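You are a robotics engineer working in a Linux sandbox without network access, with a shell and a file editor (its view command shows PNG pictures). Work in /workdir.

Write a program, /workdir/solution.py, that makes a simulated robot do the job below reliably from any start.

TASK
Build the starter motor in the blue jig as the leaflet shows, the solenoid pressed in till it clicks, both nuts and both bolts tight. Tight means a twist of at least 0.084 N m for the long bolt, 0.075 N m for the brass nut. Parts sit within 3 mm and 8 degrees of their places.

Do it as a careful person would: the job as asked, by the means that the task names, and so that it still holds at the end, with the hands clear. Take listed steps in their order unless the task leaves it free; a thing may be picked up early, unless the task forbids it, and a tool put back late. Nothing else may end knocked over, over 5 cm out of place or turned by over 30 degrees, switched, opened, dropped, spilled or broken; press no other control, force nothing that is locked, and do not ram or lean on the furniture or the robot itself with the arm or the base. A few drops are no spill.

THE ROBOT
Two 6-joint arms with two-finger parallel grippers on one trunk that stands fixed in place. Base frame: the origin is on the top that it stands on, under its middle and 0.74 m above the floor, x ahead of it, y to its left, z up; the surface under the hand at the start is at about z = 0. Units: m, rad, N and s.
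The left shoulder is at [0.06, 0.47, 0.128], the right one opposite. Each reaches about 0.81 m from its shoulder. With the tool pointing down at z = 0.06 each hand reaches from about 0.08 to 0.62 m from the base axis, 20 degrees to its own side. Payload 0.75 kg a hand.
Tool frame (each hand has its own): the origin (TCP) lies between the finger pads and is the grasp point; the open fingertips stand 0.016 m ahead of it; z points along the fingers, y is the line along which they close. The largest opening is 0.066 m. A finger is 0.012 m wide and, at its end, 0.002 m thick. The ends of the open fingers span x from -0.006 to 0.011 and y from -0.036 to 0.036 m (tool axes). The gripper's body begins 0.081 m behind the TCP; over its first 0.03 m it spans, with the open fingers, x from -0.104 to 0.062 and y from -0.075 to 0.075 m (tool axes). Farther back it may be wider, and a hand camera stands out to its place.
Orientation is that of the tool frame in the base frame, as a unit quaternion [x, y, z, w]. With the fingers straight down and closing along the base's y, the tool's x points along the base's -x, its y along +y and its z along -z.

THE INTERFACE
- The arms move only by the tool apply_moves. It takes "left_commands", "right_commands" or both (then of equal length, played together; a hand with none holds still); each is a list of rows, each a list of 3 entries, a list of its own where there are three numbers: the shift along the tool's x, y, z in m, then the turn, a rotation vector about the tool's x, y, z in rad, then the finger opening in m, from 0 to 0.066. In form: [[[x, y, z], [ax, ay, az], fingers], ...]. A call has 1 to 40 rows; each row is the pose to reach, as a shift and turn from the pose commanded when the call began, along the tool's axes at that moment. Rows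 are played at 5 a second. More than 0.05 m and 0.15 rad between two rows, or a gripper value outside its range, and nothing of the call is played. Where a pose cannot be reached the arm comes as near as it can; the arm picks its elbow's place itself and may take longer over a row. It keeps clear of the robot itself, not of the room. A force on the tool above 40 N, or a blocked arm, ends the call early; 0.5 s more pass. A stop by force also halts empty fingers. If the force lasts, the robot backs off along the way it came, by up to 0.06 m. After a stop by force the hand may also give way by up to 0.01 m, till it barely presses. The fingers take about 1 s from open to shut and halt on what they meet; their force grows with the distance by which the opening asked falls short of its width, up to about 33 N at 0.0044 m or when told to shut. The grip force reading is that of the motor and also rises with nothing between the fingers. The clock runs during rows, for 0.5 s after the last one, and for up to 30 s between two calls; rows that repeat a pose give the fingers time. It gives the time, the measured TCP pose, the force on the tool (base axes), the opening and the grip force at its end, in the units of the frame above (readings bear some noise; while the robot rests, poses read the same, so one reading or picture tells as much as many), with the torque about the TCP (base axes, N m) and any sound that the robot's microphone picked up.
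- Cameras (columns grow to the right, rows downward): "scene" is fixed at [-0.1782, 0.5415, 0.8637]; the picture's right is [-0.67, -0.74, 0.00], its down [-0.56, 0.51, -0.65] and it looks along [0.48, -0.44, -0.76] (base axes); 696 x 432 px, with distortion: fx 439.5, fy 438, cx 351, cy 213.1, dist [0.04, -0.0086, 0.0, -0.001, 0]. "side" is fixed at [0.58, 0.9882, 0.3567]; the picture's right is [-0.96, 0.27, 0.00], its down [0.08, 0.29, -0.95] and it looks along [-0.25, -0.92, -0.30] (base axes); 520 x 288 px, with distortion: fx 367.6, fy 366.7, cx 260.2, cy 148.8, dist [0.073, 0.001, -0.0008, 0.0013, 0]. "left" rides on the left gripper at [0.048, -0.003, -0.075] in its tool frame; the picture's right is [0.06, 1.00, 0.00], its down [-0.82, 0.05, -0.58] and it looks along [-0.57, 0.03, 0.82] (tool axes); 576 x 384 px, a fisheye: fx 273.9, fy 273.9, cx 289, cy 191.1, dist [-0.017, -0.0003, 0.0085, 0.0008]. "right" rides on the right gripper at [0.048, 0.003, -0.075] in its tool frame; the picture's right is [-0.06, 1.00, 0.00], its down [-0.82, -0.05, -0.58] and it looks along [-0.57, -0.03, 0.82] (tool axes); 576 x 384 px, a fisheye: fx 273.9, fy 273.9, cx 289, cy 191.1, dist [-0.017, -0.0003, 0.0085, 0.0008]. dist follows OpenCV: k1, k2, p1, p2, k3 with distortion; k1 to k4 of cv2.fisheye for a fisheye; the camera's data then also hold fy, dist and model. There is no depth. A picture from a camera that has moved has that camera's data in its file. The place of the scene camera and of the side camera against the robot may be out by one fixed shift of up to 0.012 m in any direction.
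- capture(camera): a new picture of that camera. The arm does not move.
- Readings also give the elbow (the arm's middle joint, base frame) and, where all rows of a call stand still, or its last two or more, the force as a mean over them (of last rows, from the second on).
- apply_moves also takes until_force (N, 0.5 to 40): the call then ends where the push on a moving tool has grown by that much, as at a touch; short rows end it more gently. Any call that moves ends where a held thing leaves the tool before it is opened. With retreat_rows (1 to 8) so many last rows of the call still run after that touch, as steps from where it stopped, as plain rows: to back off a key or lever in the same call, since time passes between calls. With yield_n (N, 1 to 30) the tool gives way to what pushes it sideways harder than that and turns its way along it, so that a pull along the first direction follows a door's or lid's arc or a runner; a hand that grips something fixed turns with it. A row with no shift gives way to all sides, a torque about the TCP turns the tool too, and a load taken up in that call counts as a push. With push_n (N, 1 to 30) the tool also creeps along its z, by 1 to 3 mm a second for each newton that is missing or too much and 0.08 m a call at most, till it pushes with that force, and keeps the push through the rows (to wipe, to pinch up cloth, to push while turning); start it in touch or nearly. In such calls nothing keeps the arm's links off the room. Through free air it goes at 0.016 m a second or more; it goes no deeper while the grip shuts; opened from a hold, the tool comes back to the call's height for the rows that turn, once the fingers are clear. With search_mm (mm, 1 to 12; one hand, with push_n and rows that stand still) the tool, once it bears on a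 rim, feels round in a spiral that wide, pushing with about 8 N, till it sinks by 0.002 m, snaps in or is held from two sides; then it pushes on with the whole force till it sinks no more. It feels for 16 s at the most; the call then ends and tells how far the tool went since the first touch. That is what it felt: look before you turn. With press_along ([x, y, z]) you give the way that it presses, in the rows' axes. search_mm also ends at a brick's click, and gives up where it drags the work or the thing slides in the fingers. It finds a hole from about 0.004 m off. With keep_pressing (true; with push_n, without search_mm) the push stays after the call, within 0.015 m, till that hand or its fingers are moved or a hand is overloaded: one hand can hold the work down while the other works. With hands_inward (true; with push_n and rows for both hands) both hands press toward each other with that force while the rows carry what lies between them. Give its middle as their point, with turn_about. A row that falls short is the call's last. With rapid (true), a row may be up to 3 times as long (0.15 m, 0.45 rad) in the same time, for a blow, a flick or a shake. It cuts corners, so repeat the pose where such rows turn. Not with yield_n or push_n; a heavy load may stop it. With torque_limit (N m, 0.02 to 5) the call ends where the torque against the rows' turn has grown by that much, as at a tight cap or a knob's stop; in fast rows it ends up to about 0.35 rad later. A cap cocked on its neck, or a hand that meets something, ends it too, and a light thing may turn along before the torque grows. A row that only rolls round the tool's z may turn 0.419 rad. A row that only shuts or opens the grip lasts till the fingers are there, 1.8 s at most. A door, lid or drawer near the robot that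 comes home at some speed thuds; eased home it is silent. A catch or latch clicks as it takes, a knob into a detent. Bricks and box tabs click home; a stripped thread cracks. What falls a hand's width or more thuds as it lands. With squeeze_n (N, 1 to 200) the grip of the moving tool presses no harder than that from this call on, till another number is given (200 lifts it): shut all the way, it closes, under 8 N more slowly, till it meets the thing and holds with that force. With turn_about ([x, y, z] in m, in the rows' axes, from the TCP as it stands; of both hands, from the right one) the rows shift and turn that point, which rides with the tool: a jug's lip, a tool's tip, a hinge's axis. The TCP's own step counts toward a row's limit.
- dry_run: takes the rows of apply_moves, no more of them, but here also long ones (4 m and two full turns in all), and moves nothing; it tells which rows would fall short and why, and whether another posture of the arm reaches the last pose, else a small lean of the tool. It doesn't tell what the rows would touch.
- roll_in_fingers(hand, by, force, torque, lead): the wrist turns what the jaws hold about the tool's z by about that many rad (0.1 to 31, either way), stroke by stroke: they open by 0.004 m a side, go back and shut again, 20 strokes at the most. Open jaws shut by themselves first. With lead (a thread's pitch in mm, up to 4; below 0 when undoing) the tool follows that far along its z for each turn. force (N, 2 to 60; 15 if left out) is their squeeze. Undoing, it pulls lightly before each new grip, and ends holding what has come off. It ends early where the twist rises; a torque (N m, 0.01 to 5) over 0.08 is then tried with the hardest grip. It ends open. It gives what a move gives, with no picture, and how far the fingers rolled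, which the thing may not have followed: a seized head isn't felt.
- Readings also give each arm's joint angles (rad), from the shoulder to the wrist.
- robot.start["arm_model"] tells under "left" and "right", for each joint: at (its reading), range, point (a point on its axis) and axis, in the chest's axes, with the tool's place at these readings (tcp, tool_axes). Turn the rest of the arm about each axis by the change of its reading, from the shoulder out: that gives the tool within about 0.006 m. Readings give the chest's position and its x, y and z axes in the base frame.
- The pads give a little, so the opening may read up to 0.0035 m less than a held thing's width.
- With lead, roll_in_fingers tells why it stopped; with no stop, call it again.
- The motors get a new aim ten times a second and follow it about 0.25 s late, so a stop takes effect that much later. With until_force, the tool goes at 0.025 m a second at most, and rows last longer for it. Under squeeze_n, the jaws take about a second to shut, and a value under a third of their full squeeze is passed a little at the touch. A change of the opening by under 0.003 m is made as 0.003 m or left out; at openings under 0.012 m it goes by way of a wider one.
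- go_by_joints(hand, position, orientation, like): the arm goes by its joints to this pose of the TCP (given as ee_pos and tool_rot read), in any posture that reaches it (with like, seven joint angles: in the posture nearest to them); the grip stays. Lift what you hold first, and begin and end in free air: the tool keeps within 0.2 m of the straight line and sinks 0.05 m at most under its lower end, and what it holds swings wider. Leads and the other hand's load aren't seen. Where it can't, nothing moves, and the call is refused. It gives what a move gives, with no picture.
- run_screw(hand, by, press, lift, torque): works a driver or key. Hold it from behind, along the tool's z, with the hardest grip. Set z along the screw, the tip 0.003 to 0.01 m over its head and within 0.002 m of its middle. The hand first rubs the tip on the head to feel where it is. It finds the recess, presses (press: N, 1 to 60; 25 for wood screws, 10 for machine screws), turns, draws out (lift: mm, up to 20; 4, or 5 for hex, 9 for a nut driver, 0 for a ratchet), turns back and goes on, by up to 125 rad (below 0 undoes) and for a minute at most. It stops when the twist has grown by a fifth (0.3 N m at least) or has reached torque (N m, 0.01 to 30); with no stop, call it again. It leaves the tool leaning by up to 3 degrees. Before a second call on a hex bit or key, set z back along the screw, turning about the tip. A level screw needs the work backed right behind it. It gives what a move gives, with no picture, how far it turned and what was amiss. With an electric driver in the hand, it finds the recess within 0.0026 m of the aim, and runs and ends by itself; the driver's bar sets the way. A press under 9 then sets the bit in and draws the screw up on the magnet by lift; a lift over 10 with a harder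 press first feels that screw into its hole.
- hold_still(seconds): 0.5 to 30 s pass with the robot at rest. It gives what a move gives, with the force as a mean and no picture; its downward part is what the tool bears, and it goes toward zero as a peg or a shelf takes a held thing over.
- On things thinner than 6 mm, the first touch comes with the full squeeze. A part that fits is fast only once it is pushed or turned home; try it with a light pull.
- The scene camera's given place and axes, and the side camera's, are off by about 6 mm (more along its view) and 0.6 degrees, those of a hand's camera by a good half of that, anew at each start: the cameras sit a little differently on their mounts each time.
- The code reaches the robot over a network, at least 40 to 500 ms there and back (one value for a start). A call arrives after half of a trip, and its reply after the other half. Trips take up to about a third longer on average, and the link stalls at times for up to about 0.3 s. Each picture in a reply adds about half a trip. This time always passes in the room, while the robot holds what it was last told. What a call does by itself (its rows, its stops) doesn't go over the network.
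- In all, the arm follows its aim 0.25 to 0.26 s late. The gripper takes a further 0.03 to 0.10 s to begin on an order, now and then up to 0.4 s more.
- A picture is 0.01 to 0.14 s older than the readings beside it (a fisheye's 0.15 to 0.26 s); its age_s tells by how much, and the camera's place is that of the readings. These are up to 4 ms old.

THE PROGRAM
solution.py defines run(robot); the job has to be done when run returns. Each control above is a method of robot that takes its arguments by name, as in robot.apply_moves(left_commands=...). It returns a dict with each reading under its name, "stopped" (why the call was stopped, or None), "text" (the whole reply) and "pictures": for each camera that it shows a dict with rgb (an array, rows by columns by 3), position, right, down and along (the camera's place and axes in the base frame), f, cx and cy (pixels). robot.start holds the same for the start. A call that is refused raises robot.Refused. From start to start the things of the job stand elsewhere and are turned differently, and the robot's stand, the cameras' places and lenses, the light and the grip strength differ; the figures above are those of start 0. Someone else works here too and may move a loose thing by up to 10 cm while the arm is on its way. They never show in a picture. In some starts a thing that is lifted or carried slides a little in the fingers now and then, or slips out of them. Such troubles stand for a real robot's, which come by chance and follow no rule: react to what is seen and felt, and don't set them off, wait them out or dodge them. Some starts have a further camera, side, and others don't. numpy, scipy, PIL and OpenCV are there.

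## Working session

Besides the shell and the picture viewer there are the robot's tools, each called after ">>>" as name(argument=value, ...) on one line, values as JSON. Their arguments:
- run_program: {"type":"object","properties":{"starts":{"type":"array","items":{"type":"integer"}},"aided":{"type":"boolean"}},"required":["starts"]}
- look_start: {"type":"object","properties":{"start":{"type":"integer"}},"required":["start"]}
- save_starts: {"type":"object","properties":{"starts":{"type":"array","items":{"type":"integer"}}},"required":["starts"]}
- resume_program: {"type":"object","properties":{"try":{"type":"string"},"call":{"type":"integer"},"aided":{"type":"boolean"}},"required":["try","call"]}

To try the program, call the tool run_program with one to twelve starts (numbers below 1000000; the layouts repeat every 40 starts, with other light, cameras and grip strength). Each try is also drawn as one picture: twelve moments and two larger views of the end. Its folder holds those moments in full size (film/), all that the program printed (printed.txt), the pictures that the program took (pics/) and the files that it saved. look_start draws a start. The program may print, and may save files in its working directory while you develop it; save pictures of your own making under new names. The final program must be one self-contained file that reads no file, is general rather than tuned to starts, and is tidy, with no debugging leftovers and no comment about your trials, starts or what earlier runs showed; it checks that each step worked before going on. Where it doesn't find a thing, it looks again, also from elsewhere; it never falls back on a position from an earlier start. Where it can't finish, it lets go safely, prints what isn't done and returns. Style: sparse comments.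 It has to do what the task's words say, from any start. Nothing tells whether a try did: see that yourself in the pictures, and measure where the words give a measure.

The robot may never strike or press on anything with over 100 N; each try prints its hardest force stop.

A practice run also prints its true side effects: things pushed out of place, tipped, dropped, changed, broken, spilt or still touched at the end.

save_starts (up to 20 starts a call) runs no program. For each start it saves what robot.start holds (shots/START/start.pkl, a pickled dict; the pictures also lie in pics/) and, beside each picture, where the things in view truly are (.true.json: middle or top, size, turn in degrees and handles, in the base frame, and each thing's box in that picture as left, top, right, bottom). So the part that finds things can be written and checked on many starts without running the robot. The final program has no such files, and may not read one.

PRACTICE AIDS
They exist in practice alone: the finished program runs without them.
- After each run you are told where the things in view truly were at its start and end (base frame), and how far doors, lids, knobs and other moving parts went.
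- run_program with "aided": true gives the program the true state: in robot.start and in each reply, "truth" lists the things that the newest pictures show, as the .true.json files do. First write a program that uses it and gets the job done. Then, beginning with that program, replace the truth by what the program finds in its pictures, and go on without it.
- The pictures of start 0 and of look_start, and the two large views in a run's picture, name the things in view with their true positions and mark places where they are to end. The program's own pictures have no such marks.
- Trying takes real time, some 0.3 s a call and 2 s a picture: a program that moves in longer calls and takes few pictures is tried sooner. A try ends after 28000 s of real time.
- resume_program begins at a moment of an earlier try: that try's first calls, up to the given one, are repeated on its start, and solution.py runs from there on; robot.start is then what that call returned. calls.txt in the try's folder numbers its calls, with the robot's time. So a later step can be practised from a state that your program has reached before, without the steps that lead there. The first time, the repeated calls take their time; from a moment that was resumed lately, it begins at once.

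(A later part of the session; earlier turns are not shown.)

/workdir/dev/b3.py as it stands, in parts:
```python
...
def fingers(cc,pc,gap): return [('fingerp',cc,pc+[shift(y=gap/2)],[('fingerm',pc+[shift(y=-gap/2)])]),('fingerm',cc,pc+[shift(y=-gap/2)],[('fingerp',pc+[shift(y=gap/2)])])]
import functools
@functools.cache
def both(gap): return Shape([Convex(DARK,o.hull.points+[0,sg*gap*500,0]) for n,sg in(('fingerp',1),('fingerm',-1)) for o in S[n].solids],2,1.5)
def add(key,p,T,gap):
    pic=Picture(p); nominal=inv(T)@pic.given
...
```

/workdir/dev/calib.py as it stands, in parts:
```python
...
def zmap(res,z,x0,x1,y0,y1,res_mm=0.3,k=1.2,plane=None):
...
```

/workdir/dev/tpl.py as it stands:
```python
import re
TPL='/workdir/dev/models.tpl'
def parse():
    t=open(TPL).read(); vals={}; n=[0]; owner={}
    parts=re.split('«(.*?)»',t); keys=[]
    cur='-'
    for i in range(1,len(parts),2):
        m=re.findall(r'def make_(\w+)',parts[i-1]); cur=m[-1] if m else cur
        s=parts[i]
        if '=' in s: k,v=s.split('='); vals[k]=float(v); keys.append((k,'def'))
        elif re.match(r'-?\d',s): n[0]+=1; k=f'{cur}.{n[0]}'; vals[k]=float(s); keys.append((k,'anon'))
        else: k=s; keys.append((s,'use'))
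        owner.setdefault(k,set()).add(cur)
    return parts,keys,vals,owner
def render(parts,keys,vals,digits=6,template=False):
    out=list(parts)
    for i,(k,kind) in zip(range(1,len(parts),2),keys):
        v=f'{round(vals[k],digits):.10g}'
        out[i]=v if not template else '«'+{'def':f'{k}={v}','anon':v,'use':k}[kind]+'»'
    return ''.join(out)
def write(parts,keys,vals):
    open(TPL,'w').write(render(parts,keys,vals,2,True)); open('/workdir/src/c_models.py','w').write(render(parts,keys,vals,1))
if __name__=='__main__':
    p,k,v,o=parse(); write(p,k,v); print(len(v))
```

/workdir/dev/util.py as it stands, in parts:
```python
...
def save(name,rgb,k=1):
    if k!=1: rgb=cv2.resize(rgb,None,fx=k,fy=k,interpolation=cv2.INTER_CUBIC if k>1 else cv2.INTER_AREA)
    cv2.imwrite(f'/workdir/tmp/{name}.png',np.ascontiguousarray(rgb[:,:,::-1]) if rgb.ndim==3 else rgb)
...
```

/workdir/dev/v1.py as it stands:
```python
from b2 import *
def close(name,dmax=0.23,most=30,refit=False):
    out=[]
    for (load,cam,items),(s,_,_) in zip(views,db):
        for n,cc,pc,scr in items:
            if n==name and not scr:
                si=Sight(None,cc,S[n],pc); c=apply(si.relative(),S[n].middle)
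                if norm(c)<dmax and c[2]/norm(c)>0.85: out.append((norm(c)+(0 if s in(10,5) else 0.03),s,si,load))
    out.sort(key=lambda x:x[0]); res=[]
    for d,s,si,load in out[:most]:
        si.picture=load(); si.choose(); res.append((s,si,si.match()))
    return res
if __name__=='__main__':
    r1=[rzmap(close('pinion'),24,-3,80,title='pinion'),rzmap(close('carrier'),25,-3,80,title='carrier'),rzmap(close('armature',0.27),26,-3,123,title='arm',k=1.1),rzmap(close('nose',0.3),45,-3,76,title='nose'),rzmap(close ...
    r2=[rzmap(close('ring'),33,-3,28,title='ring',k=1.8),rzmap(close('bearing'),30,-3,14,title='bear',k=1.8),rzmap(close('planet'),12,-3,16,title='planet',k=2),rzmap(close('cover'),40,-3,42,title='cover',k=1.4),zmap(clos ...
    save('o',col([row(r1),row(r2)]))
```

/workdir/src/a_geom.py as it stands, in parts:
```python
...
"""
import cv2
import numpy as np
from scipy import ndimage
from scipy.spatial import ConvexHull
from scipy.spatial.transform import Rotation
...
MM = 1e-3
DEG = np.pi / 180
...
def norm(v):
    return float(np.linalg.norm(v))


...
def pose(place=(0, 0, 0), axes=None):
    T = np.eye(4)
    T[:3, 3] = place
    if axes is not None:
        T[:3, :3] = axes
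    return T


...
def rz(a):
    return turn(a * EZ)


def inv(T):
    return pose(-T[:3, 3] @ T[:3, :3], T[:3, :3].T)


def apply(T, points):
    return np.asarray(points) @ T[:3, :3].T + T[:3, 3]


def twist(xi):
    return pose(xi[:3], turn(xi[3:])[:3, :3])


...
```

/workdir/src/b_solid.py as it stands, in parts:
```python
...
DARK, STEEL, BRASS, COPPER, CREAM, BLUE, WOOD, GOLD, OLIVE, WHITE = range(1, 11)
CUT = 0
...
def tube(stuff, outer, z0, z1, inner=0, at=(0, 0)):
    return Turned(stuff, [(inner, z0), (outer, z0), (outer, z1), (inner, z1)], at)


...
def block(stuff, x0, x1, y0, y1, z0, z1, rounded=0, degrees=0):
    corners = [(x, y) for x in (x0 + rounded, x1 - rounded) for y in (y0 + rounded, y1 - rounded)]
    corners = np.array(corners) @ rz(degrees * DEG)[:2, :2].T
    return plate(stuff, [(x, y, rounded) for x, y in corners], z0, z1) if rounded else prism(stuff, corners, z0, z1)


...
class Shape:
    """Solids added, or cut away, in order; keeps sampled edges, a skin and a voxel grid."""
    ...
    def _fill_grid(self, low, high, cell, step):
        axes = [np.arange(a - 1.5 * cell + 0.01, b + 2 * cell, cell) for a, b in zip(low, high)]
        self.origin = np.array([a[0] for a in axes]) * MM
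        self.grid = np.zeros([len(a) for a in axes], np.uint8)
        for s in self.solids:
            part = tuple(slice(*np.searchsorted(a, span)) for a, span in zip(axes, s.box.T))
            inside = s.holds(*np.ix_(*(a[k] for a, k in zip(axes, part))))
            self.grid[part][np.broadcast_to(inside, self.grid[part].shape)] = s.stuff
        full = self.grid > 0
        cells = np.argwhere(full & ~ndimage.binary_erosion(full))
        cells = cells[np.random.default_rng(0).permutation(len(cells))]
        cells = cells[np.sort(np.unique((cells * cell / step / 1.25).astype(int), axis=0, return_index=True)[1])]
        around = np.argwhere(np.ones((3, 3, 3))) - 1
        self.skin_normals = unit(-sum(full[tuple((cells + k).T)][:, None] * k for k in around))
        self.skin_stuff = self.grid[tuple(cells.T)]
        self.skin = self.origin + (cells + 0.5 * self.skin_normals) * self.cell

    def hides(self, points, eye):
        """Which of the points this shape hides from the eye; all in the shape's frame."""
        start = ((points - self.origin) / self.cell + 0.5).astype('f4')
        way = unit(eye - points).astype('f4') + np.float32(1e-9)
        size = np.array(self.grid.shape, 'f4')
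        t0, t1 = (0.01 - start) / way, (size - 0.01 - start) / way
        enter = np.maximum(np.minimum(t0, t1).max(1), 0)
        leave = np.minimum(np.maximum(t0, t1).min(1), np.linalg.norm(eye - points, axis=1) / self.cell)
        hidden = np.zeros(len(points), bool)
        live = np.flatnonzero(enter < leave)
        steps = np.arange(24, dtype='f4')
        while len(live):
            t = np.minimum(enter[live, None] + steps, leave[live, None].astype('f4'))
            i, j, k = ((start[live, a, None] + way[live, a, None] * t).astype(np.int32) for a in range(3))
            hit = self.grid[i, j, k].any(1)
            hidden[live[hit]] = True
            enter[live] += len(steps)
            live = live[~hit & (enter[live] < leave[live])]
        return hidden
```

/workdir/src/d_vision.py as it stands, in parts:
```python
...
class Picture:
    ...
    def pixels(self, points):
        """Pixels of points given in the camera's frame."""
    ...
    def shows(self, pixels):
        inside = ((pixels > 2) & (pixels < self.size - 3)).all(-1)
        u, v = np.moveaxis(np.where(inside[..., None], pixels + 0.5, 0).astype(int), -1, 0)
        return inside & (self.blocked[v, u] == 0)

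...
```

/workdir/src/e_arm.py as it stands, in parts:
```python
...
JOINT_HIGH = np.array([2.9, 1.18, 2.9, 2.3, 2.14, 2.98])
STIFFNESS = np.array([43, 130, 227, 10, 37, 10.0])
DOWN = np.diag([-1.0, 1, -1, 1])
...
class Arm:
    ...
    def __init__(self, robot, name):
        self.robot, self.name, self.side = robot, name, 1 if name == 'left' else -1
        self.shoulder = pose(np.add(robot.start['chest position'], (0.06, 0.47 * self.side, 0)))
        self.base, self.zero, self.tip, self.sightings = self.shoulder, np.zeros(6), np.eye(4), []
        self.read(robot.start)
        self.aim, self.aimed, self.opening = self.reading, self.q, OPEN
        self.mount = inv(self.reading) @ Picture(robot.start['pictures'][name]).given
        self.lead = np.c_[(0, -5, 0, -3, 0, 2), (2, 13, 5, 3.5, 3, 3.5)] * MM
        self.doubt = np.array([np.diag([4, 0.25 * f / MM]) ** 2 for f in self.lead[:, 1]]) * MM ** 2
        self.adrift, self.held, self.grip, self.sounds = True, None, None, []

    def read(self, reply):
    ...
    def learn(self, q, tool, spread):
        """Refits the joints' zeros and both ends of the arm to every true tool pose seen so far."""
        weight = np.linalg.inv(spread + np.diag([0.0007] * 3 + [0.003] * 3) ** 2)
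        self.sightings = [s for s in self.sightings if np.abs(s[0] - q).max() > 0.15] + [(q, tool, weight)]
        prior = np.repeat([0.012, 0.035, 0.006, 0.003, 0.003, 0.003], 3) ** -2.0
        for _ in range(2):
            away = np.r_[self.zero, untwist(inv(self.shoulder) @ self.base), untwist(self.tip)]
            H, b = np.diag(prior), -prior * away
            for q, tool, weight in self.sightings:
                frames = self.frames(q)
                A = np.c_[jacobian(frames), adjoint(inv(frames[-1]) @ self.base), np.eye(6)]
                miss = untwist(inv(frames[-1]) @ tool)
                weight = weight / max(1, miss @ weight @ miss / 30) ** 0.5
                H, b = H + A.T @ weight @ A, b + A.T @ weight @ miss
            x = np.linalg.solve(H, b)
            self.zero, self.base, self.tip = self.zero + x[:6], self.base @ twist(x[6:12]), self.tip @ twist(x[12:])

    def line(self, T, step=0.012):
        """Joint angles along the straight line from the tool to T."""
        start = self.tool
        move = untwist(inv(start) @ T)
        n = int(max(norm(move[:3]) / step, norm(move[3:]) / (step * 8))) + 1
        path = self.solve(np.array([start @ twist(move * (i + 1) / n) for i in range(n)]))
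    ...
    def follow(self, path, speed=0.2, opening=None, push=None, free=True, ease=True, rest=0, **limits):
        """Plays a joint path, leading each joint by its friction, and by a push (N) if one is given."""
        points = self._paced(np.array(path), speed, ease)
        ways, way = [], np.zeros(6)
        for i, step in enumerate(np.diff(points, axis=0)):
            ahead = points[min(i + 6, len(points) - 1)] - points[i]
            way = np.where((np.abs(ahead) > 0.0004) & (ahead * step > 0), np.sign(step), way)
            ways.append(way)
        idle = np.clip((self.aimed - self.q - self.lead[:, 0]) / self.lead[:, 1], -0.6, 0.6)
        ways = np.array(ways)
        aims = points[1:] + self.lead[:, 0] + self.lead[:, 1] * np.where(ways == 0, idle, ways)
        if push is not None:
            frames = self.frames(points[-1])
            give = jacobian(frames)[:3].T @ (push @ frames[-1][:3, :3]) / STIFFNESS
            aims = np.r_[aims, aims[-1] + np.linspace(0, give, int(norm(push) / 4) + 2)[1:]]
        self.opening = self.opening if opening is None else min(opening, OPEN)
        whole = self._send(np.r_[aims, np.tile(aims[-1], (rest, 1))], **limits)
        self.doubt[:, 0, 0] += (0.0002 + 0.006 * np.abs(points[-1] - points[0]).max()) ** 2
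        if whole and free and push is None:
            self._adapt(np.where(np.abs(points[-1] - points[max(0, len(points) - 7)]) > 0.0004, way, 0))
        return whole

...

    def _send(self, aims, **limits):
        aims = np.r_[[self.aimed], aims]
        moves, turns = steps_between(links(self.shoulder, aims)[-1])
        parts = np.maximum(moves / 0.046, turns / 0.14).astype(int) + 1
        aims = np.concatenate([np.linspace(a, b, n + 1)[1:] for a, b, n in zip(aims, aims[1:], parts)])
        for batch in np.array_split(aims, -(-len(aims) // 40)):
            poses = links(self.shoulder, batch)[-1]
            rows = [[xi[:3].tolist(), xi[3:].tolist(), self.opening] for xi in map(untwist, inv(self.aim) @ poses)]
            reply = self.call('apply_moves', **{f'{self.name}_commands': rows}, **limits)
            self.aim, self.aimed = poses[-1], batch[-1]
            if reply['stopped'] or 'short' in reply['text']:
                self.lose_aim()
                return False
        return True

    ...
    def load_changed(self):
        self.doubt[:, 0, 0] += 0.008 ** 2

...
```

```bash
cd /workdir && python3 - <<'E'
s=open('src/e_arm.py').read()
s=s.replace("""        self.lead = np.c_[(0, -5, 0, -3, 0, 2), (2, 13, 5, 3.5, 3, 3.5)] * MM
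        self.doubt = np.array([np.diag([4, 0.25 * f / MM]) ** 2 for f in self.lead[:, 1]]) * MM ** 2
""","""        self.sag, self.play, self.doubt = np.array([0, -9, -7, 0, -3, 0]) * MM, PLAY.copy(), 3.0
""")
s=s.replace("STIFFNESS = np.array([43, 130, 227, 10, 37, 10.0])","STIFFNESS = np.array([43, 200, 210, 10, 37, 10.0])\nPLAY = np.array([1.8, 9, 5.8, 2, 3.6, 1.5]) * MM")
s=s.replace("(self.aimed - self.q - self.lead[:, 0]) / self.lead[:, 1]","(self.aimed - self.q - self.sag) / self.play").replace("self.lead[:, 0] + self.lead[:, 1] * np.where","self.sag + self.play * np.where")
a=s.index("        self.doubt[:, 0, 0] += (0.0002"); b=s.index("    def _send")
s=s[:a]+'''        self.doubt += 0.03 + min(1.0, 2 * np.abs(points[-1] - points[0]).max() ** 2)
        if whole and free and push is None:
            way = way * (np.abs(points[-1] - points[max(0, len(points) - 7)]) > 0.0004)
            surprise = np.clip(self.aimed - self.q - self.sag - self.play * way, -0.03, 0.03) * (way != 0)
            gain = self.doubt / (self.doubt + 1)
            self.sag, self.doubt = self.sag + gain * surprise, gain
            far = np.abs(points[-1] - points[0]) > 0.008
            self.play = np.clip(self.play + 0.06 * (1 - gain) * surprise * way * far, 0.6 * PLAY, 1.5 * PLAY)
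        return whole

'''+s[b:]
s=s.replace("        self.doubt[:, 0, 0] += 0.008 ** 2","        self.doubt += 2")
s=s.replace("self.base, self.zero, self.tip, self.sightings = self.shoulder, np.zeros(6), np.eye(4), []","self.base = self.fitted = self.shoulder\n        self.zero, self.tip, self.sightings = np.zeros(6), np.eye(4), []")
s=s.replace("        prior = np.repeat([0.012","        self.base = self.fitted\n        prior = np.repeat([0.012")
s=s.replace("self.tip @ twist(x[12:])\n","self.tip @ twist(x[12:])\n        self.fitted = self.base\n\n    def correct(self, tool):\n        \"\"\"Takes this as the tool's true pose, for moves nearby.\"\"\"\n        self.base = tool @ inv(self.tool) @ self.base\n")
open('src/e_arm.py','w').write(s)

s=open('src/b_solid.py').read()
s=s.replace("""        cells = cells[np.random.default_rng(0).permutation(len(cells))]
""","""        self.surface = cKDTree(self.origin + cells * self.cell)
        cells = cells[np.random.default_rng(0).permutation(len(cells))]
""")
s=s.replace("    def hides(self, points, eye):",'''    def distance(self, points, most):
        """How far points in the shape's frame are from it, up to most; below zero inside."""
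        cells = np.clip(((points - self.origin) / self.cell + 0.5).astype(int), 0, np.array(self.grid.shape) - 1)
        away = np.minimum(self.surface.query(points, distance_upper_bound=most + self.cell)[0], most + self.cell)
        return np.where(self.grid[tuple(cells.T)] > 0, -away, away) - 0.5 * self.cell

    def hides(self, points, eye):''')
open('src/b_solid.py','w').write(s)
s=open('src/a_geom.py').read()
s=s.replace("from scipy.spatial import ConvexHull","from scipy.sparse.csgraph import dijkstra\nfrom scipy.spatial import ConvexHull, cKDTree").replace("import cv2\n","import functools\n\nimport cv2\n")
s=s.replace('''def inv(T):
    return pose(-T[:3, 3] @ T[:3, :3], T[:3, :3].T)''','''def inv(T):
    back = np.swapaxes(T, -1, -2).copy()
    back[..., :3, 3] = -np.einsum('...i,...ij->...j', T[..., :3, 3], T[..., :3, :3])
    back[..., 3, :3] = 0
    return back''')
s=s.replace("return np.asarray(points) @ T[:3, :3].T + T[:3, 3]","return np.asarray(points) @ np.swapaxes(T[..., :3, :3], -1, -2) + (T[:3, 3] if T.ndim == 2 else T[..., None, :3, 3])")
open('src/a_geom.py','w').write(s)

s=open('dev/models.tpl').read()
s=s.rstrip('\n')+'''


def make_palm():
    return Shape([block(DARK, -24, 24, -78, 78, -112, -80), block(DARK, -30, 30, -32, 32, -260, -112),
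                  block(DARK, 24, 64, -14, 14, -100, -66), block(DARK, -106, -30, -42, 42, -150, -104)], 12, 4)


def make_rack():
    return Shape([block(WOOD, -«ra=23», «ra», -«rb=90», «rb», 0, «rh=40»),
                  *[tube(CUT, r, 5, «rh», at=(0, y)) for y, r in ((«-60», «13»), («0», «6.5»), («60», «6.5»))]], 3, 1.5)


def make_pad():
    return Shape([block(WOOD, -«pa=30», «pa», -«pb=30», «pb», 0, «ph=16»)], 3, 1.5)


def make_stand():
    return Shape([block(WOOD, -«sa=38», «sa», -«sc=20», «sc», 0, «sh=34»)], 3, 1.5)


@functools.cache
def shape_of(name):
    return globals()['make_' + name]()
'''
open('dev/models.tpl','w').write(s)
E
cd dev && python3 tpl.py && cat > t8.py <<'E'
from v1 import *
class FS:
    def __init__(s,pic,M,shape): s.picture=pic; s.M=M; s.shape=shape
    def relative(s): return s.M
def near(s0,W,dmax=0.4):
    res=[]
    for (load,cam,items),(s,_,_) in zip(views,db):
        M=inv(cam.T)@W
        if s==s0 and norm(M[:3,3])<dmax:
            pic=load()
            if pic.shows(pic.pixels(M[:3,3])): res.append((s,FS(pic,M,S['nut']),1))
    return res[:25]
ims=[]
r=near(10,pose((0.465,0.25,0))); ims+=[zmap(r,z,-45,60,-110,110,0.6,1) for z in (0,35,40,45)]
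r=near(10,pose((0.4705,-0.2155,0))@rz(-111*DEG)); ims2=[zmap(r,z,-55,55,-40,40,0.5,1) for z in (0,30,35)]
r=near(10,pose((0.3,-0.21,0))); ims2+=[zmap(r,z,-70,70,-60,60,0.6,1) for z in (0,15,20)]
save('o',col([row(ims),row(ims2)]))
E
python3 t8.py
```

```text
222
```

View /workdir/tmp/o.png

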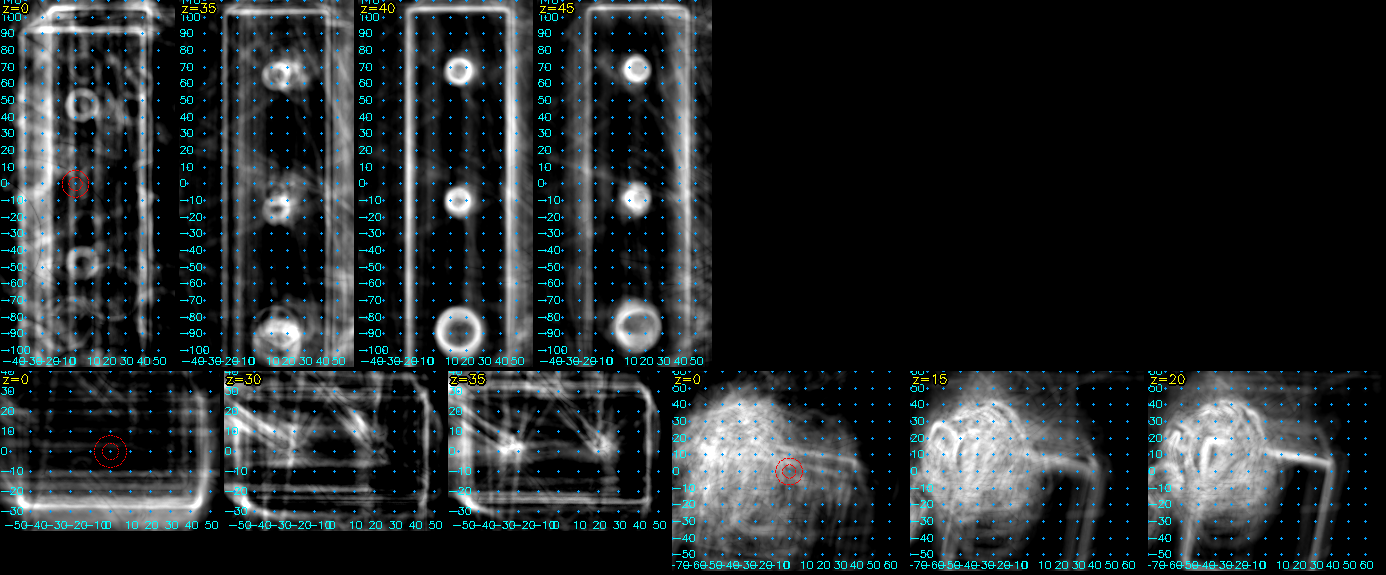

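```bash
cd /workdir; ls; ls src dev runs; wc -l src/*.py; cat src/a_geom.py src/b_solid.py
```

```text
dev
pics
runs
shots
solution.py
src
start0
tmp
dev:
b1.py
b2.py
b3.py
build.py
bundle.py
calib.py
core0.py
core1.py
db.pkl
e1.py
e2.py
e3.py
e4.py
k1.py
k2.py
kin.pkl
kin0.py
leaf.py
lib.py
models.tpl
mounts.pkl
show.py
state.pkl
sub.py
t1.py
t2.py
t3.py
t4.py
t5.py
t6.py
t7.py
t8.py
tpl.py
util.py
v1.py
v2.py
wcam.pkl
wcam.py
x1.py
x2.py

runs:
003_start5
004_start0
005_start0
006_start10
007_start10
008_start10
008_start22
008_start3
008_start5
009_start10
009_start14
009_start24
009_start38
010_start10
010_start5
011_start10

src:
a_geom.py
b_solid.py
c_models.py
d_vision.py
e_arm.py
  107 src/a_geom.py
  192 src/b_solid.py
  155 src/c_models.py
  216 src/d_vision.py
  227 src/e_arm.py
  897 total
"""Builds the geared starter motor in the blue jig.

Every thing is found by fitting a solid model to the edges in the pictures. Lengths are in
metres, except in the model tables, which are in millimetres. Poses are 4 x 4 matrices.
"""
import functools

import cv2
import numpy as np
from scipy import ndimage
from scipy.sparse.csgraph import dijkstra
from scipy.spatial import ConvexHull, cKDTree
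from scipy.spatial.transform import Rotation

cv2.setNumThreads(1)
MM = 1e-3
DEG = np.pi / 180
EX, EY, EZ = np.eye(3)


# ---------------------------------------------------------------- geometry

def unit(v):
    v = np.asarray(v, float)
    return v / np.maximum(np.linalg.norm(v, axis=-1, keepdims=True), 1e-12)


def norm(v):
    return float(np.linalg.norm(v))


def wrap(angle, period=2 * np.pi):
    return (angle + period / 2) % period - period / 2


def pose(place=(0, 0, 0), axes=None):
    T = np.eye(4)
    T[:3, 3] = place
    if axes is not None:
        T[:3, :3] = axes
    return T


def shift(x=0.0, y=0.0, z=0.0):
    return pose((x, y, z))


def turn(vector):
    return pose(axes=cv2.Rodrigues(np.asarray(vector, float))[0])


def rx(a):
    return turn(a * EX)


def ry(a):
    return turn(a * EY)


def rz(a):
    return turn(a * EZ)


def inv(T):
    back = np.swapaxes(T, -1, -2).copy()
    back[..., :3, 3] = -np.einsum('...i,...ij->...j', T[..., :3, 3], T[..., :3, :3])
    back[..., 3, :3] = 0
    return back


def apply(T, points):
    return np.asarray(points) @ np.swapaxes(T[..., :3, :3], -1, -2) + (T[:3, 3] if T.ndim == 2 else T[..., None, :3, 3])


def twist(xi):
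    return pose(xi[:3], turn(xi[3:])[:3, :3])


def untwist(T):
    return np.r_[T[:3, 3], Rotation.from_matrix(T[:3, :3]).as_rotvec()]


def adjoint(T):
    A = np.zeros((6, 6))
    A[:3, :3] = A[3:, 3:] = T[:3, :3]
    A[:3, 3:] = np.cross(T[:3, 3], T[:3, :3].T).T
    return A


def heading(v):
    return float(np.arctan2(v[1], v[0]))


def between(a, b):
    """The shortest turn that takes direction a to direction b."""
    axis = np.cross(a, b)
    return turn(unit(axis) * np.arctan2(norm(axis), np.dot(a, b)))


def lean_of(T):
    return float(np.arccos(np.clip(T[2, 2], -1, 1)))


def upright(T):
    """The pose with its z axis stood up, at the same place."""
    return pose(T[:3, 3], between(T[:3, 2], EZ)[:3, :3] @ T[:3, :3])


# ---------------------------------------------------------------- solid models

DARK, STEEL, BRASS, COPPER, CREAM, BLUE, WOOD, GOLD, OLIVE, WHITE = range(1, 11)
CUT = 0


def spaced(a, b, step):
    n = max(1, int(round(norm(b - a) / step)))
    return a + (b - a) * ((np.arange(n) + 0.5) / n)[:, None]


class Turned:
    """An outline of (radius, height) pairs, anticlockwise, spun about an upright axis."""

    def __init__(self, stuff, outline, at=(0, 0)):
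        self.stuff, self.outline, self.at = stuff, np.array(outline, float), np.array(at, float)
        r, low, high = self.outline[:, 0].max(), self.outline[:, 1].min(), self.outline[:, 1].max()
        self.box = np.array([[*(self.at - r), low], [*(self.at + r), high]])

    def holds(self, x, y, z):
        r, inside = np.hypot(x - self.at[0], y - self.at[1]), False
        for (r0, z0), (r1, z1) in zip(self.outline, np.roll(self.outline, -1, 0)):
            if z0 != z1 and r0 + r1 > 0:
                inside = inside ^ (((z0 > z) != (z1 > z)) & (r < r0 + (z - z0) * (r1 - r0) / (z1 - z0)))
        return inside

    def edges(self, step):
        ends = np.roll(self.outline, -1, 0)
        normals = unit((ends - self.outline)[:, ::-1] * [1, -1])

        def spun(rz_pair, angle):
            return np.c_[rz_pair[0] * np.cos(angle), rz_pair[0] * np.sin(angle), np.full(len(angle), rz_pair[1])]

        centre = np.r_[self.at, 0]
        for k, (a, b) in enumerate(zip(self.outline, ends)):
            if a[0] > 0:
                t = np.linspace(0, 2 * np.pi, max(14, int(2 * np.pi * a[0] / step)), endpoint=False)
                yield spun(a, t) + centre, spun((1, 0), t + np.pi / 2), spun(normals[k - 1], t), spun(normals[k], t)
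            if normals[k, 0] > 0.3 and norm(b - a) > 1.6:
                t = np.linspace(0, 2 * np.pi, 40, endpoint=False)
                for p in spaced(a, b, step):
                    yield (spun(p, t) + centre, spun(unit(b - a), t),
                           spun(normals[k], t - t[1] / 2), spun(normals[k], t + t[1] / 2))


class Convex:
    """The convex hull of some corners."""

    def __init__(self, stuff, corners):
        self.stuff, self.hull = stuff, ConvexHull(corners)
        self.planes = np.unique(self.hull.equations.round(6), axis=0)
        self.box = np.array([self.hull.min_bound, self.hull.max_bound])

    def holds(self, x, y, z):
        inside = True
        for a, b, c, d in sorted(self.planes, key=lambda plane: abs(plane[2])):
            inside = inside & (a * x + b * y + d + (c * z if c else 0) < 0)
        return inside

    def edges(self, step):
        hull = self.hull
        for i, others in enumerate(hull.neighbors):
            for k, j in enumerate(others):
                n1, n2 = hull.equations[i, :3], hull.equations[j, :3]
                if i < j and n1 @ n2 < 0.9999:
                    a, b = hull.points[np.delete(hull.simplices[i], k)]
                    p = spaced(a, b, step)
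                    yield p, *(np.tile(v, (len(p), 1)) for v in (unit(b - a), n1, n2))


def tube(stuff, outer, z0, z1, inner=0, at=(0, 0)):
    return Turned(stuff, [(inner, z0), (outer, z0), (outer, z1), (inner, z1)], at)


def polar(r, degrees):
    return r * np.cos(degrees * DEG), r * np.sin(degrees * DEG)


def prism(stuff, corners, z0, z1):
    return Convex(stuff, [(x, y, z) for x, y in corners for z in (z0, z1)])


def plate(stuff, discs, z0, z1):
    """A flat piece stretched round some (x, y, radius) discs."""
    rim = [np.add((x, y), polar(r, a)) for x, y, r in discs
           for a in np.linspace(0, 360, 4 * int(np.clip(r * 0.6, 4, 16)), endpoint=False)]
    return prism(stuff, rim, z0, z1)


def block(stuff, x0, x1, y0, y1, z0, z1, rounded=0, degrees=0):
    corners = [(x, y) for x in (x0 + rounded, x1 - rounded) for y in (y0 + rounded, y1 - rounded)]
    corners = np.array(corners) @ rz(degrees * DEG)[:2, :2].T
    return plate(stuff, [(x, y, rounded) for x, y in corners], z0, z1) if rounded else prism(stuff, corners, z0, z1)


def hexagon(stuff, flats, z0, z1, at=(0, 0)):
    return prism(stuff, [np.add(at, polar(flats / np.sqrt(3), a)) for a in range(0, 360, 60)], z0, z1)


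def wire(stuff, r, *points):
    pieces = []
        across = between(EZ, unit(np.subtract(b, a)))[:3, :2]
        ring = np.array([across @ polar(r, angle) for angle in range(0, 360, 30)])
        pieces.append(Convex(stuff, np.r_[ring + a, ring + b]))
    return pieces


class Shape:
    """Solids added, or cut away, in order; keeps sampled edges, a skin and a voxel grid."""

    def __init__(self, solids, step=2.0, cell=1.0):
        self.solids = solids
        boxes = np.array([s.box for s in solids if s.stuff])
        low, high = boxes[:, 0].min(0), boxes[:, 1].max(0)
        self.low, self.high, self.cell = low * MM, high * MM, cell * MM
        self.middle, self.radius = (low + high) / 2 * MM, norm(high - low) / 2 * MM
        self._sample_edges(step)
        self._fill_grid(low, high, cell, step)

    def _holds(self, points):
        inside = np.zeros(len(points), bool)
        for s in self.solids:
            near = np.flatnonzero(((points > s.box[0]) & (points < s.box[1])).all(1))
            inside[near[s.holds(*points[near].T)]] = s.stuff != CUT
        return inside

    def _sample_edges(self, step):
        P, T, A, B = (np.concatenate(x) for x in zip(*(e for s in self.solids for e in s.edges(step))))
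        dot = (A * B).sum(1)
        crease = dot < np.cos(32 * DEG)
        signs = np.array([(1, 1), (1, -1), (-1, 1), (-1, -1)])
        filled = []
        for a, b in signs:
            way = unit((a - b * dot)[:, None] * A + (b - a * dot)[:, None] * B)
            filled.append(self._holds(P + 0.3 * way))
        filled = np.array(filled).T
        count = filled.sum(1)
        facing = np.where((count == 1)[:, None], -signs[filled.argmax(1)], signs[filled.argmin(1)])
        facing[~crease] = 1
        keep = np.where(crease, count % 2 == 1, filled[:, 3] & ~filled[:, 0])
        _, first = np.unique(np.c_[P / 0.3, np.abs(T) * 2].round()[keep], axis=0, return_index=True)
        keep = np.flatnonzero(keep)[np.random.default_rng(0).permutation(first)]
        self.points, self.tangents = (P[keep] * MM).astype('f4'), T[keep].astype('f4')
        self.faces = np.array([A * facing[:, :1], B * facing[:, 1:]], 'f4')[:, keep]
        self.crease = crease[keep]

    def _fill_grid(self, low, high, cell, step):
        axes = [np.arange(a - 1.5 * cell + 0.01, b + 2 * cell, cell) for a, b in zip(low, high)]
        self.origin = np.array([a[0] for a in axes]) * MM
        self.grid = np.zeros([len(a) for a in axes], np.uint8)
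        for s in self.solids:
            part = tuple(slice(*np.searchsorted(a, span)) for a, span in zip(axes, s.box.T))
            inside = s.holds(*np.ix_(*(a[k] for a, k in zip(axes, part))))
            self.grid[part][np.broadcast_to(inside, self.grid[part].shape)] = s.stuff
        full = self.grid > 0
        cells = np.argwhere(full & ~ndimage.binary_erosion(full))
        self.surface = cKDTree(self.origin + cells * self.cell)
        cells = cells[np.random.default_rng(0).permutation(len(cells))]
        cells = cells[np.sort(np.unique((cells * cell / step / 1.25).astype(int), axis=0, return_index=True)[1])]
        around = np.argwhere(np.ones((3, 3, 3))) - 1
        self.skin_normals = unit(-sum(full[tuple((cells + k).T)][:, None] * k for k in around))
        self.skin_stuff = self.grid[tuple(cells.T)]
        self.skin = self.origin + (cells + 0.5 * self.skin_normals) * self.cell

    def distance(self, points, most):
        """How far points in the shape's frame are from it, up to most; below zero inside."""
        cells = np.clip(((points - self.origin) / self.cell + 0.5).astype(int), 0, np.array(self.grid.shape) - 1)
        away = np.minimum(self.surface.query(points, distance_upper_bound=most + self.cell)[0], most + self.cell)
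        return np.where(self.grid[tuple(cells.T)] > 0, -away, away) - 0.5 * self.cell

    def hides(self, points, eye):
        """Which of the points this shape hides from the eye; all in the shape's frame."""
        start = ((points - self.origin) / self.cell + 0.5).astype('f4')
        way = unit(eye - points).astype('f4') + np.float32(1e-9)
        size = np.array(self.grid.shape, 'f4')
        t0, t1 = (0.01 - start) / way, (size - 0.01 - start) / way
        enter = np.maximum(np.minimum(t0, t1).max(1), 0)
        leave = np.minimum(np.maximum(t0, t1).min(1), np.linalg.norm(eye - points, axis=1) / self.cell)
        hidden = np.zeros(len(points), bool)
        live = np.flatnonzero(enter < leave)
        steps = np.arange(24, dtype='f4')
        while len(live):
            t = np.minimum(enter[live, None] + steps, leave[live, None].astype('f4'))
            i, j, k = ((start[live, a, None] + way[live, a, None] * t).astype(np.int32) for a in range(3))
            hit = self.grid[i, j, k].any(1)
            hidden[live[hit]] = True
            enter[live] += len(steps)
            live = live[~hit & (enter[live] < leave[live])]
        return hidden
```

```bash
cd /workdir; cat src/c_models.py
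```

```text
PINS = [polar(51.8, 180), polar(51.8, -54.4)]
EARS = [(0, 42), (0, -42)]
SIDE_BORE = (64, 0)
STUDS = [(0, 15.4), (0, -15.4)]
PLANET_PINS = [polar(15.2, a) for a in (90, 210, 330)]
EYE = (64, 15.4)


def finger(side):
    """One finger in the tool's axes, with the inner face of its tip at y = 0."""
    def piece(*corners):
        faces = [(x, 0.098 * (16 - z), 0.9 + 24.9 * (16 - max(z, -35)) / 50, z) for x, z in corners]
        return Convex(DARK, [(x, side * y, z) for x, inner, outer, z in faces for y in (inner, outer)])

    knee, back = (17.5, -37), (-22.3, -37)
    return Shape([piece((-3.1, 16), (7.6, 16), knee, back),
                  piece(knee, (25, -44), (26, -49), (23, -53), (-25.5, -53), back),
                  piece((19, -53), (19, -81), (-19, -81), (-19, -53))], 1.2, 1)


def make_fingerp():
    return finger(1)


def make_fingerm():
    return finger(-1)


def make_jig():
    return Shape([
        block(BLUE, -94.8, 105, -65.9, 60, 0, 7.8, rounded=7.9),
        block(BLUE, -65.5, 59.9, -49.4, -40.1, 7.8, 46.3), block(BLUE, -65.5, 59.9, 34.4, 43.7, 7.8, 46.3),
        block(BLUE, -69.7, 63.9, -55.9, 48.1, 46.3, 53.7, rounded=6), tube(CUT, 28.3, 46.3, 53.7),
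        *[Turned(STEEL, [(0, 53.7), (4, 53.7), (4, 59.6), (2.4, 62.4), (0, 62.4)], at) for at in PINS],
        *[tube(STEEL, 6.8, 7.8, 9, at=(x, y)) for x in (-83, 93.2) for y in (-54.1, 48.1)]], 3, 1.5)


def make_nose():
    return Shape([
        tube(STEEL, 24.7, 0, 11.9), plate(STEEL, [(0, 0, 39.8), *[(x, y, 11) for x, y in PINS]], 11.9, 19.2),
        tube(STEEL, 35.2, 19.2, 55.6), plate(STEEL, [(0, 0, 36.6), (*SIDE_BORE, 28.6)], 55.6, 66.6),
        *[plate(STEEL, [(x, y, 7.7), (x, y * 0.75, 10.7)], 55.6, 66.6) for x, y in EARS],
        tube(STEEL, 23.4, 39.8, 55.6, at=SIDE_BORE), tube(STEEL, 1.9, 66.6, 72, at=(84.9, 0)),
        Turned(CUT, [(0, 0), (16.7, 0), (16.7, 31.5), (22, 31.5), (26.8, 29.8), (26.8, 53.5), (30.5, 53.5),
                     (30.5, 66.6), (0, 66.6)]),
        tube(CUT, 15.2, 57.6, 66.6, at=SIDE_BORE), tube(CUT, 11.8, 41.2, 57.6, at=SIDE_BORE),
        *[tube(CUT, 4.7, 11.9, 19.2, at=at) for at in PINS], *[tube(CUT, 3.4, 55.6, 66.6, at=at) for at in EARS]])


def make_pinion():
    return Shape([
        tube(DARK, 11.3, 0, 24.8), tube(DARK, 7.8, 24.8, 32.1),
        Turned(OLIVE, [(0, 32.1), (15.8, 32.1), (19.6, 35.2), (19.6, 55.8), (18.1, 58.3), (0, 58.3)]),
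        tube(STEEL, 12.9, 58.3, 76),
        Turned(CUT, [(0, 0), (5.9, 0), (5.9, 73.5), (8, 76), (0, 76)])], 1.5, 0.7)


def make_ring():
    return Shape([
        tube(CREAM, 30, 0, 25), tube(CUT, 27.4, 22, 25), tube(CUT, 24.2, 4.2, 22),
        tube(CUT, 6.5, 0, 4.2)], 1.5, 0.7)


def make_carrier():
    return Shape([
        tube(STEEL, 5.5, 0, 61), tube(STEEL, 21.9, 61, 64.7),
        *[Turned(STEEL, [(0, 64.7), (2.9, 64.7), (2.9, 75.3), (2.9 - 1.2, 75.3 + 1.3), (0, 75.3 + 1.3)], at)
          for at in PLANET_PINS]], 1.2, 0.6)


def make_planet():
    return Shape([tube(DARK, 9.9, 0, 12), Turned(COPPER, [(2.4, 0), (5, 0), (5, 12.4), (2.4, 12.4)]),
                  tube(CUT, 2.4, 0, 13)], 1, 0.5)


def make_bearing():
    return Shape([tube(WHITE, 26.9, 0, 2), tube(WHITE, 10.5, 2, 10.5),
                  Turned(CUT, [(0, 0), (6.8, 0), (6.8, 7.5), (8.1, 10.5), (0, 10.5)])], 1.5, 0.5)


def make_armature():
    return Shape([
        tube(DARK, 5.4, 0, 12.5), tube(STEEL, 5.6, 12.5, 24.5),
        Turned(COPPER, [(0, 24.5), (14.8, 24.5), (19.1, 27.6), (22.1, 33.4), (0, 33.4)]), tube(STEEL, 22.2, 33.4, 71.9),
        Turned(COPPER, [(0, 71.9), (20.1, 71.9), (20.6, 79), (13.9, 87.6), (13.9, 107.2), (0, 107.2)]),
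        Turned(STEEL, [(0, 107.2), (3.9, 107.2), (3.9, 119), (4.1, 120), (0, 120)])], 1.5, 0.7)


def make_barrel():
    return Shape([tube(DARK, 32.6, 0, 90, 30.1), tube(DARK, 30.1, 22.9, 68.1, 23.4)], 2, 0.8)


def make_plunger():
    return Shape([Turned(STEEL, [(0, 0), (10.9 - 1.5, 0), (10.9, 1.5), (10.9, 42.5), (10.9 - 1.5, 44), (0, 44)])], 1.2, 0.6)


def make_solenoid():
    return Shape([
        tube(STEEL, 14.9, 0, 7.3, 11.5), tube(GOLD, 25.6, 7.3, 66.5), tube(DARK, 25.1, 66.5, 74.7),
        *[tube(DARK, 5.8, 74.7, 79.8, at=at) for at in STUDS],
        *[Turned(COPPER, [(0, 79.8), (2.9, 79.8), (2.9, 96), (3.1, 97), (0, 97)], at) for at in STUDS],
        block(BRASS, 14.6, 14.7, -3, 3, 74.7, 85), tube(CUT, 2, 7.3, 11, at=(20, 0))], 1.5, 0.7)


def make_brushes():
    holders = ((OLIVE, 45), (DARK, 135), (OLIVE, 225), (DARK, 315))
    pigtail = [(21.9, -0.3, 11.8), (21.6, 9.5, 14.3), (14, 21.4, 3.6)]
    return Shape([
        tube(OLIVE, 33, 0, 1.6, 14.9),
        *[block(stuff, 16.6, 27.8, -5.7, 5.7, 1.6, 11.6, degrees=angle) for stuff, angle in holders],
        *[piece for _, angle in holders[:3] for piece in wire(COPPER, 1.3, *apply(rz(angle * DEG), pigtail))],
        block(DARK, 25.3, 39.6, -5.2, 5.2, 4.9, 12.5, degrees=6.5),
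        *wire(DARK, 2.7, (39, 5, 9.1), (44.4, 6.1, 5.8), (47.2, 8, -8.4), (54, 11.5, -12.2)),
        tube(COPPER, 8.6, -13.8, -13.8 + 1.2, 5.2, at=EYE)], 1.5, 0.6)


def make_cover():
    notch = (-30, 55.9)
    return Shape([
        tube(DARK, 35.4, 0, 22.9, 33.3), prism(CUT, [(0, 0), *[polar(60, a) for a in notch]], 0, 22.9),
        *[block(DARK, 33.3, 35.4, 0, side, 0, 22.9, degrees=a) for a, side in zip(notch, (-0.8, 0.8))],
        Turned(DARK, [(0, 22.9), (35.4, 22.9), (35.4, 23.2), (10.1, 25.6), (10.1, 37.5), (0, 37.5)]),
        *[tube(DARK, 7.4, 5.3, 24.5, 4.2, at) for at in EARS]], 1.5, 0.7)


def make_nut():
    return Shape([tube(BRASS, 8, 0, 2), hexagon(BRASS, 11, 2, 9), tube(CUT, 4, 0, 9)], 0.8, 0.4)


def make_bolt():
    return Shape([tube(STEEL, 2.5, 0, 125.4), tube(STEEL, 6.7, 125.4, 125.4 + 1.5), hexagon(STEEL, 10.4, 125.4 + 1.5, 134)], 1, 0.5)


def make_palm():
    return Shape([block(DARK, -24, 24, -78, 78, -112, -80), block(DARK, -30, 30, -32, 32, -260, -112),
                  block(DARK, 24, 64, -14, 14, -100, -66), block(DARK, -106, -30, -42, 42, -150, -104)], 12, 4)


def make_rack():
    return Shape([block(WOOD, -23, 23, -90, 90, 0, 40),
                  *[tube(CUT, r, 5, 40, at=(0, y)) for y, r in ((-60, 13), (0, 6.5), (60, 6.5))]], 3, 1.5)


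def make_pad():
    return Shape([block(WOOD, -30, 30, -30, 30, 0, 16)], 3, 1.5)


def make_stand():
    return Shape([block(WOOD, -38, 38, -20, 20, 0, 34)], 3, 1.5)


@functools.cache
def shape_of(name):
    return globals()['make_' + name]()
```

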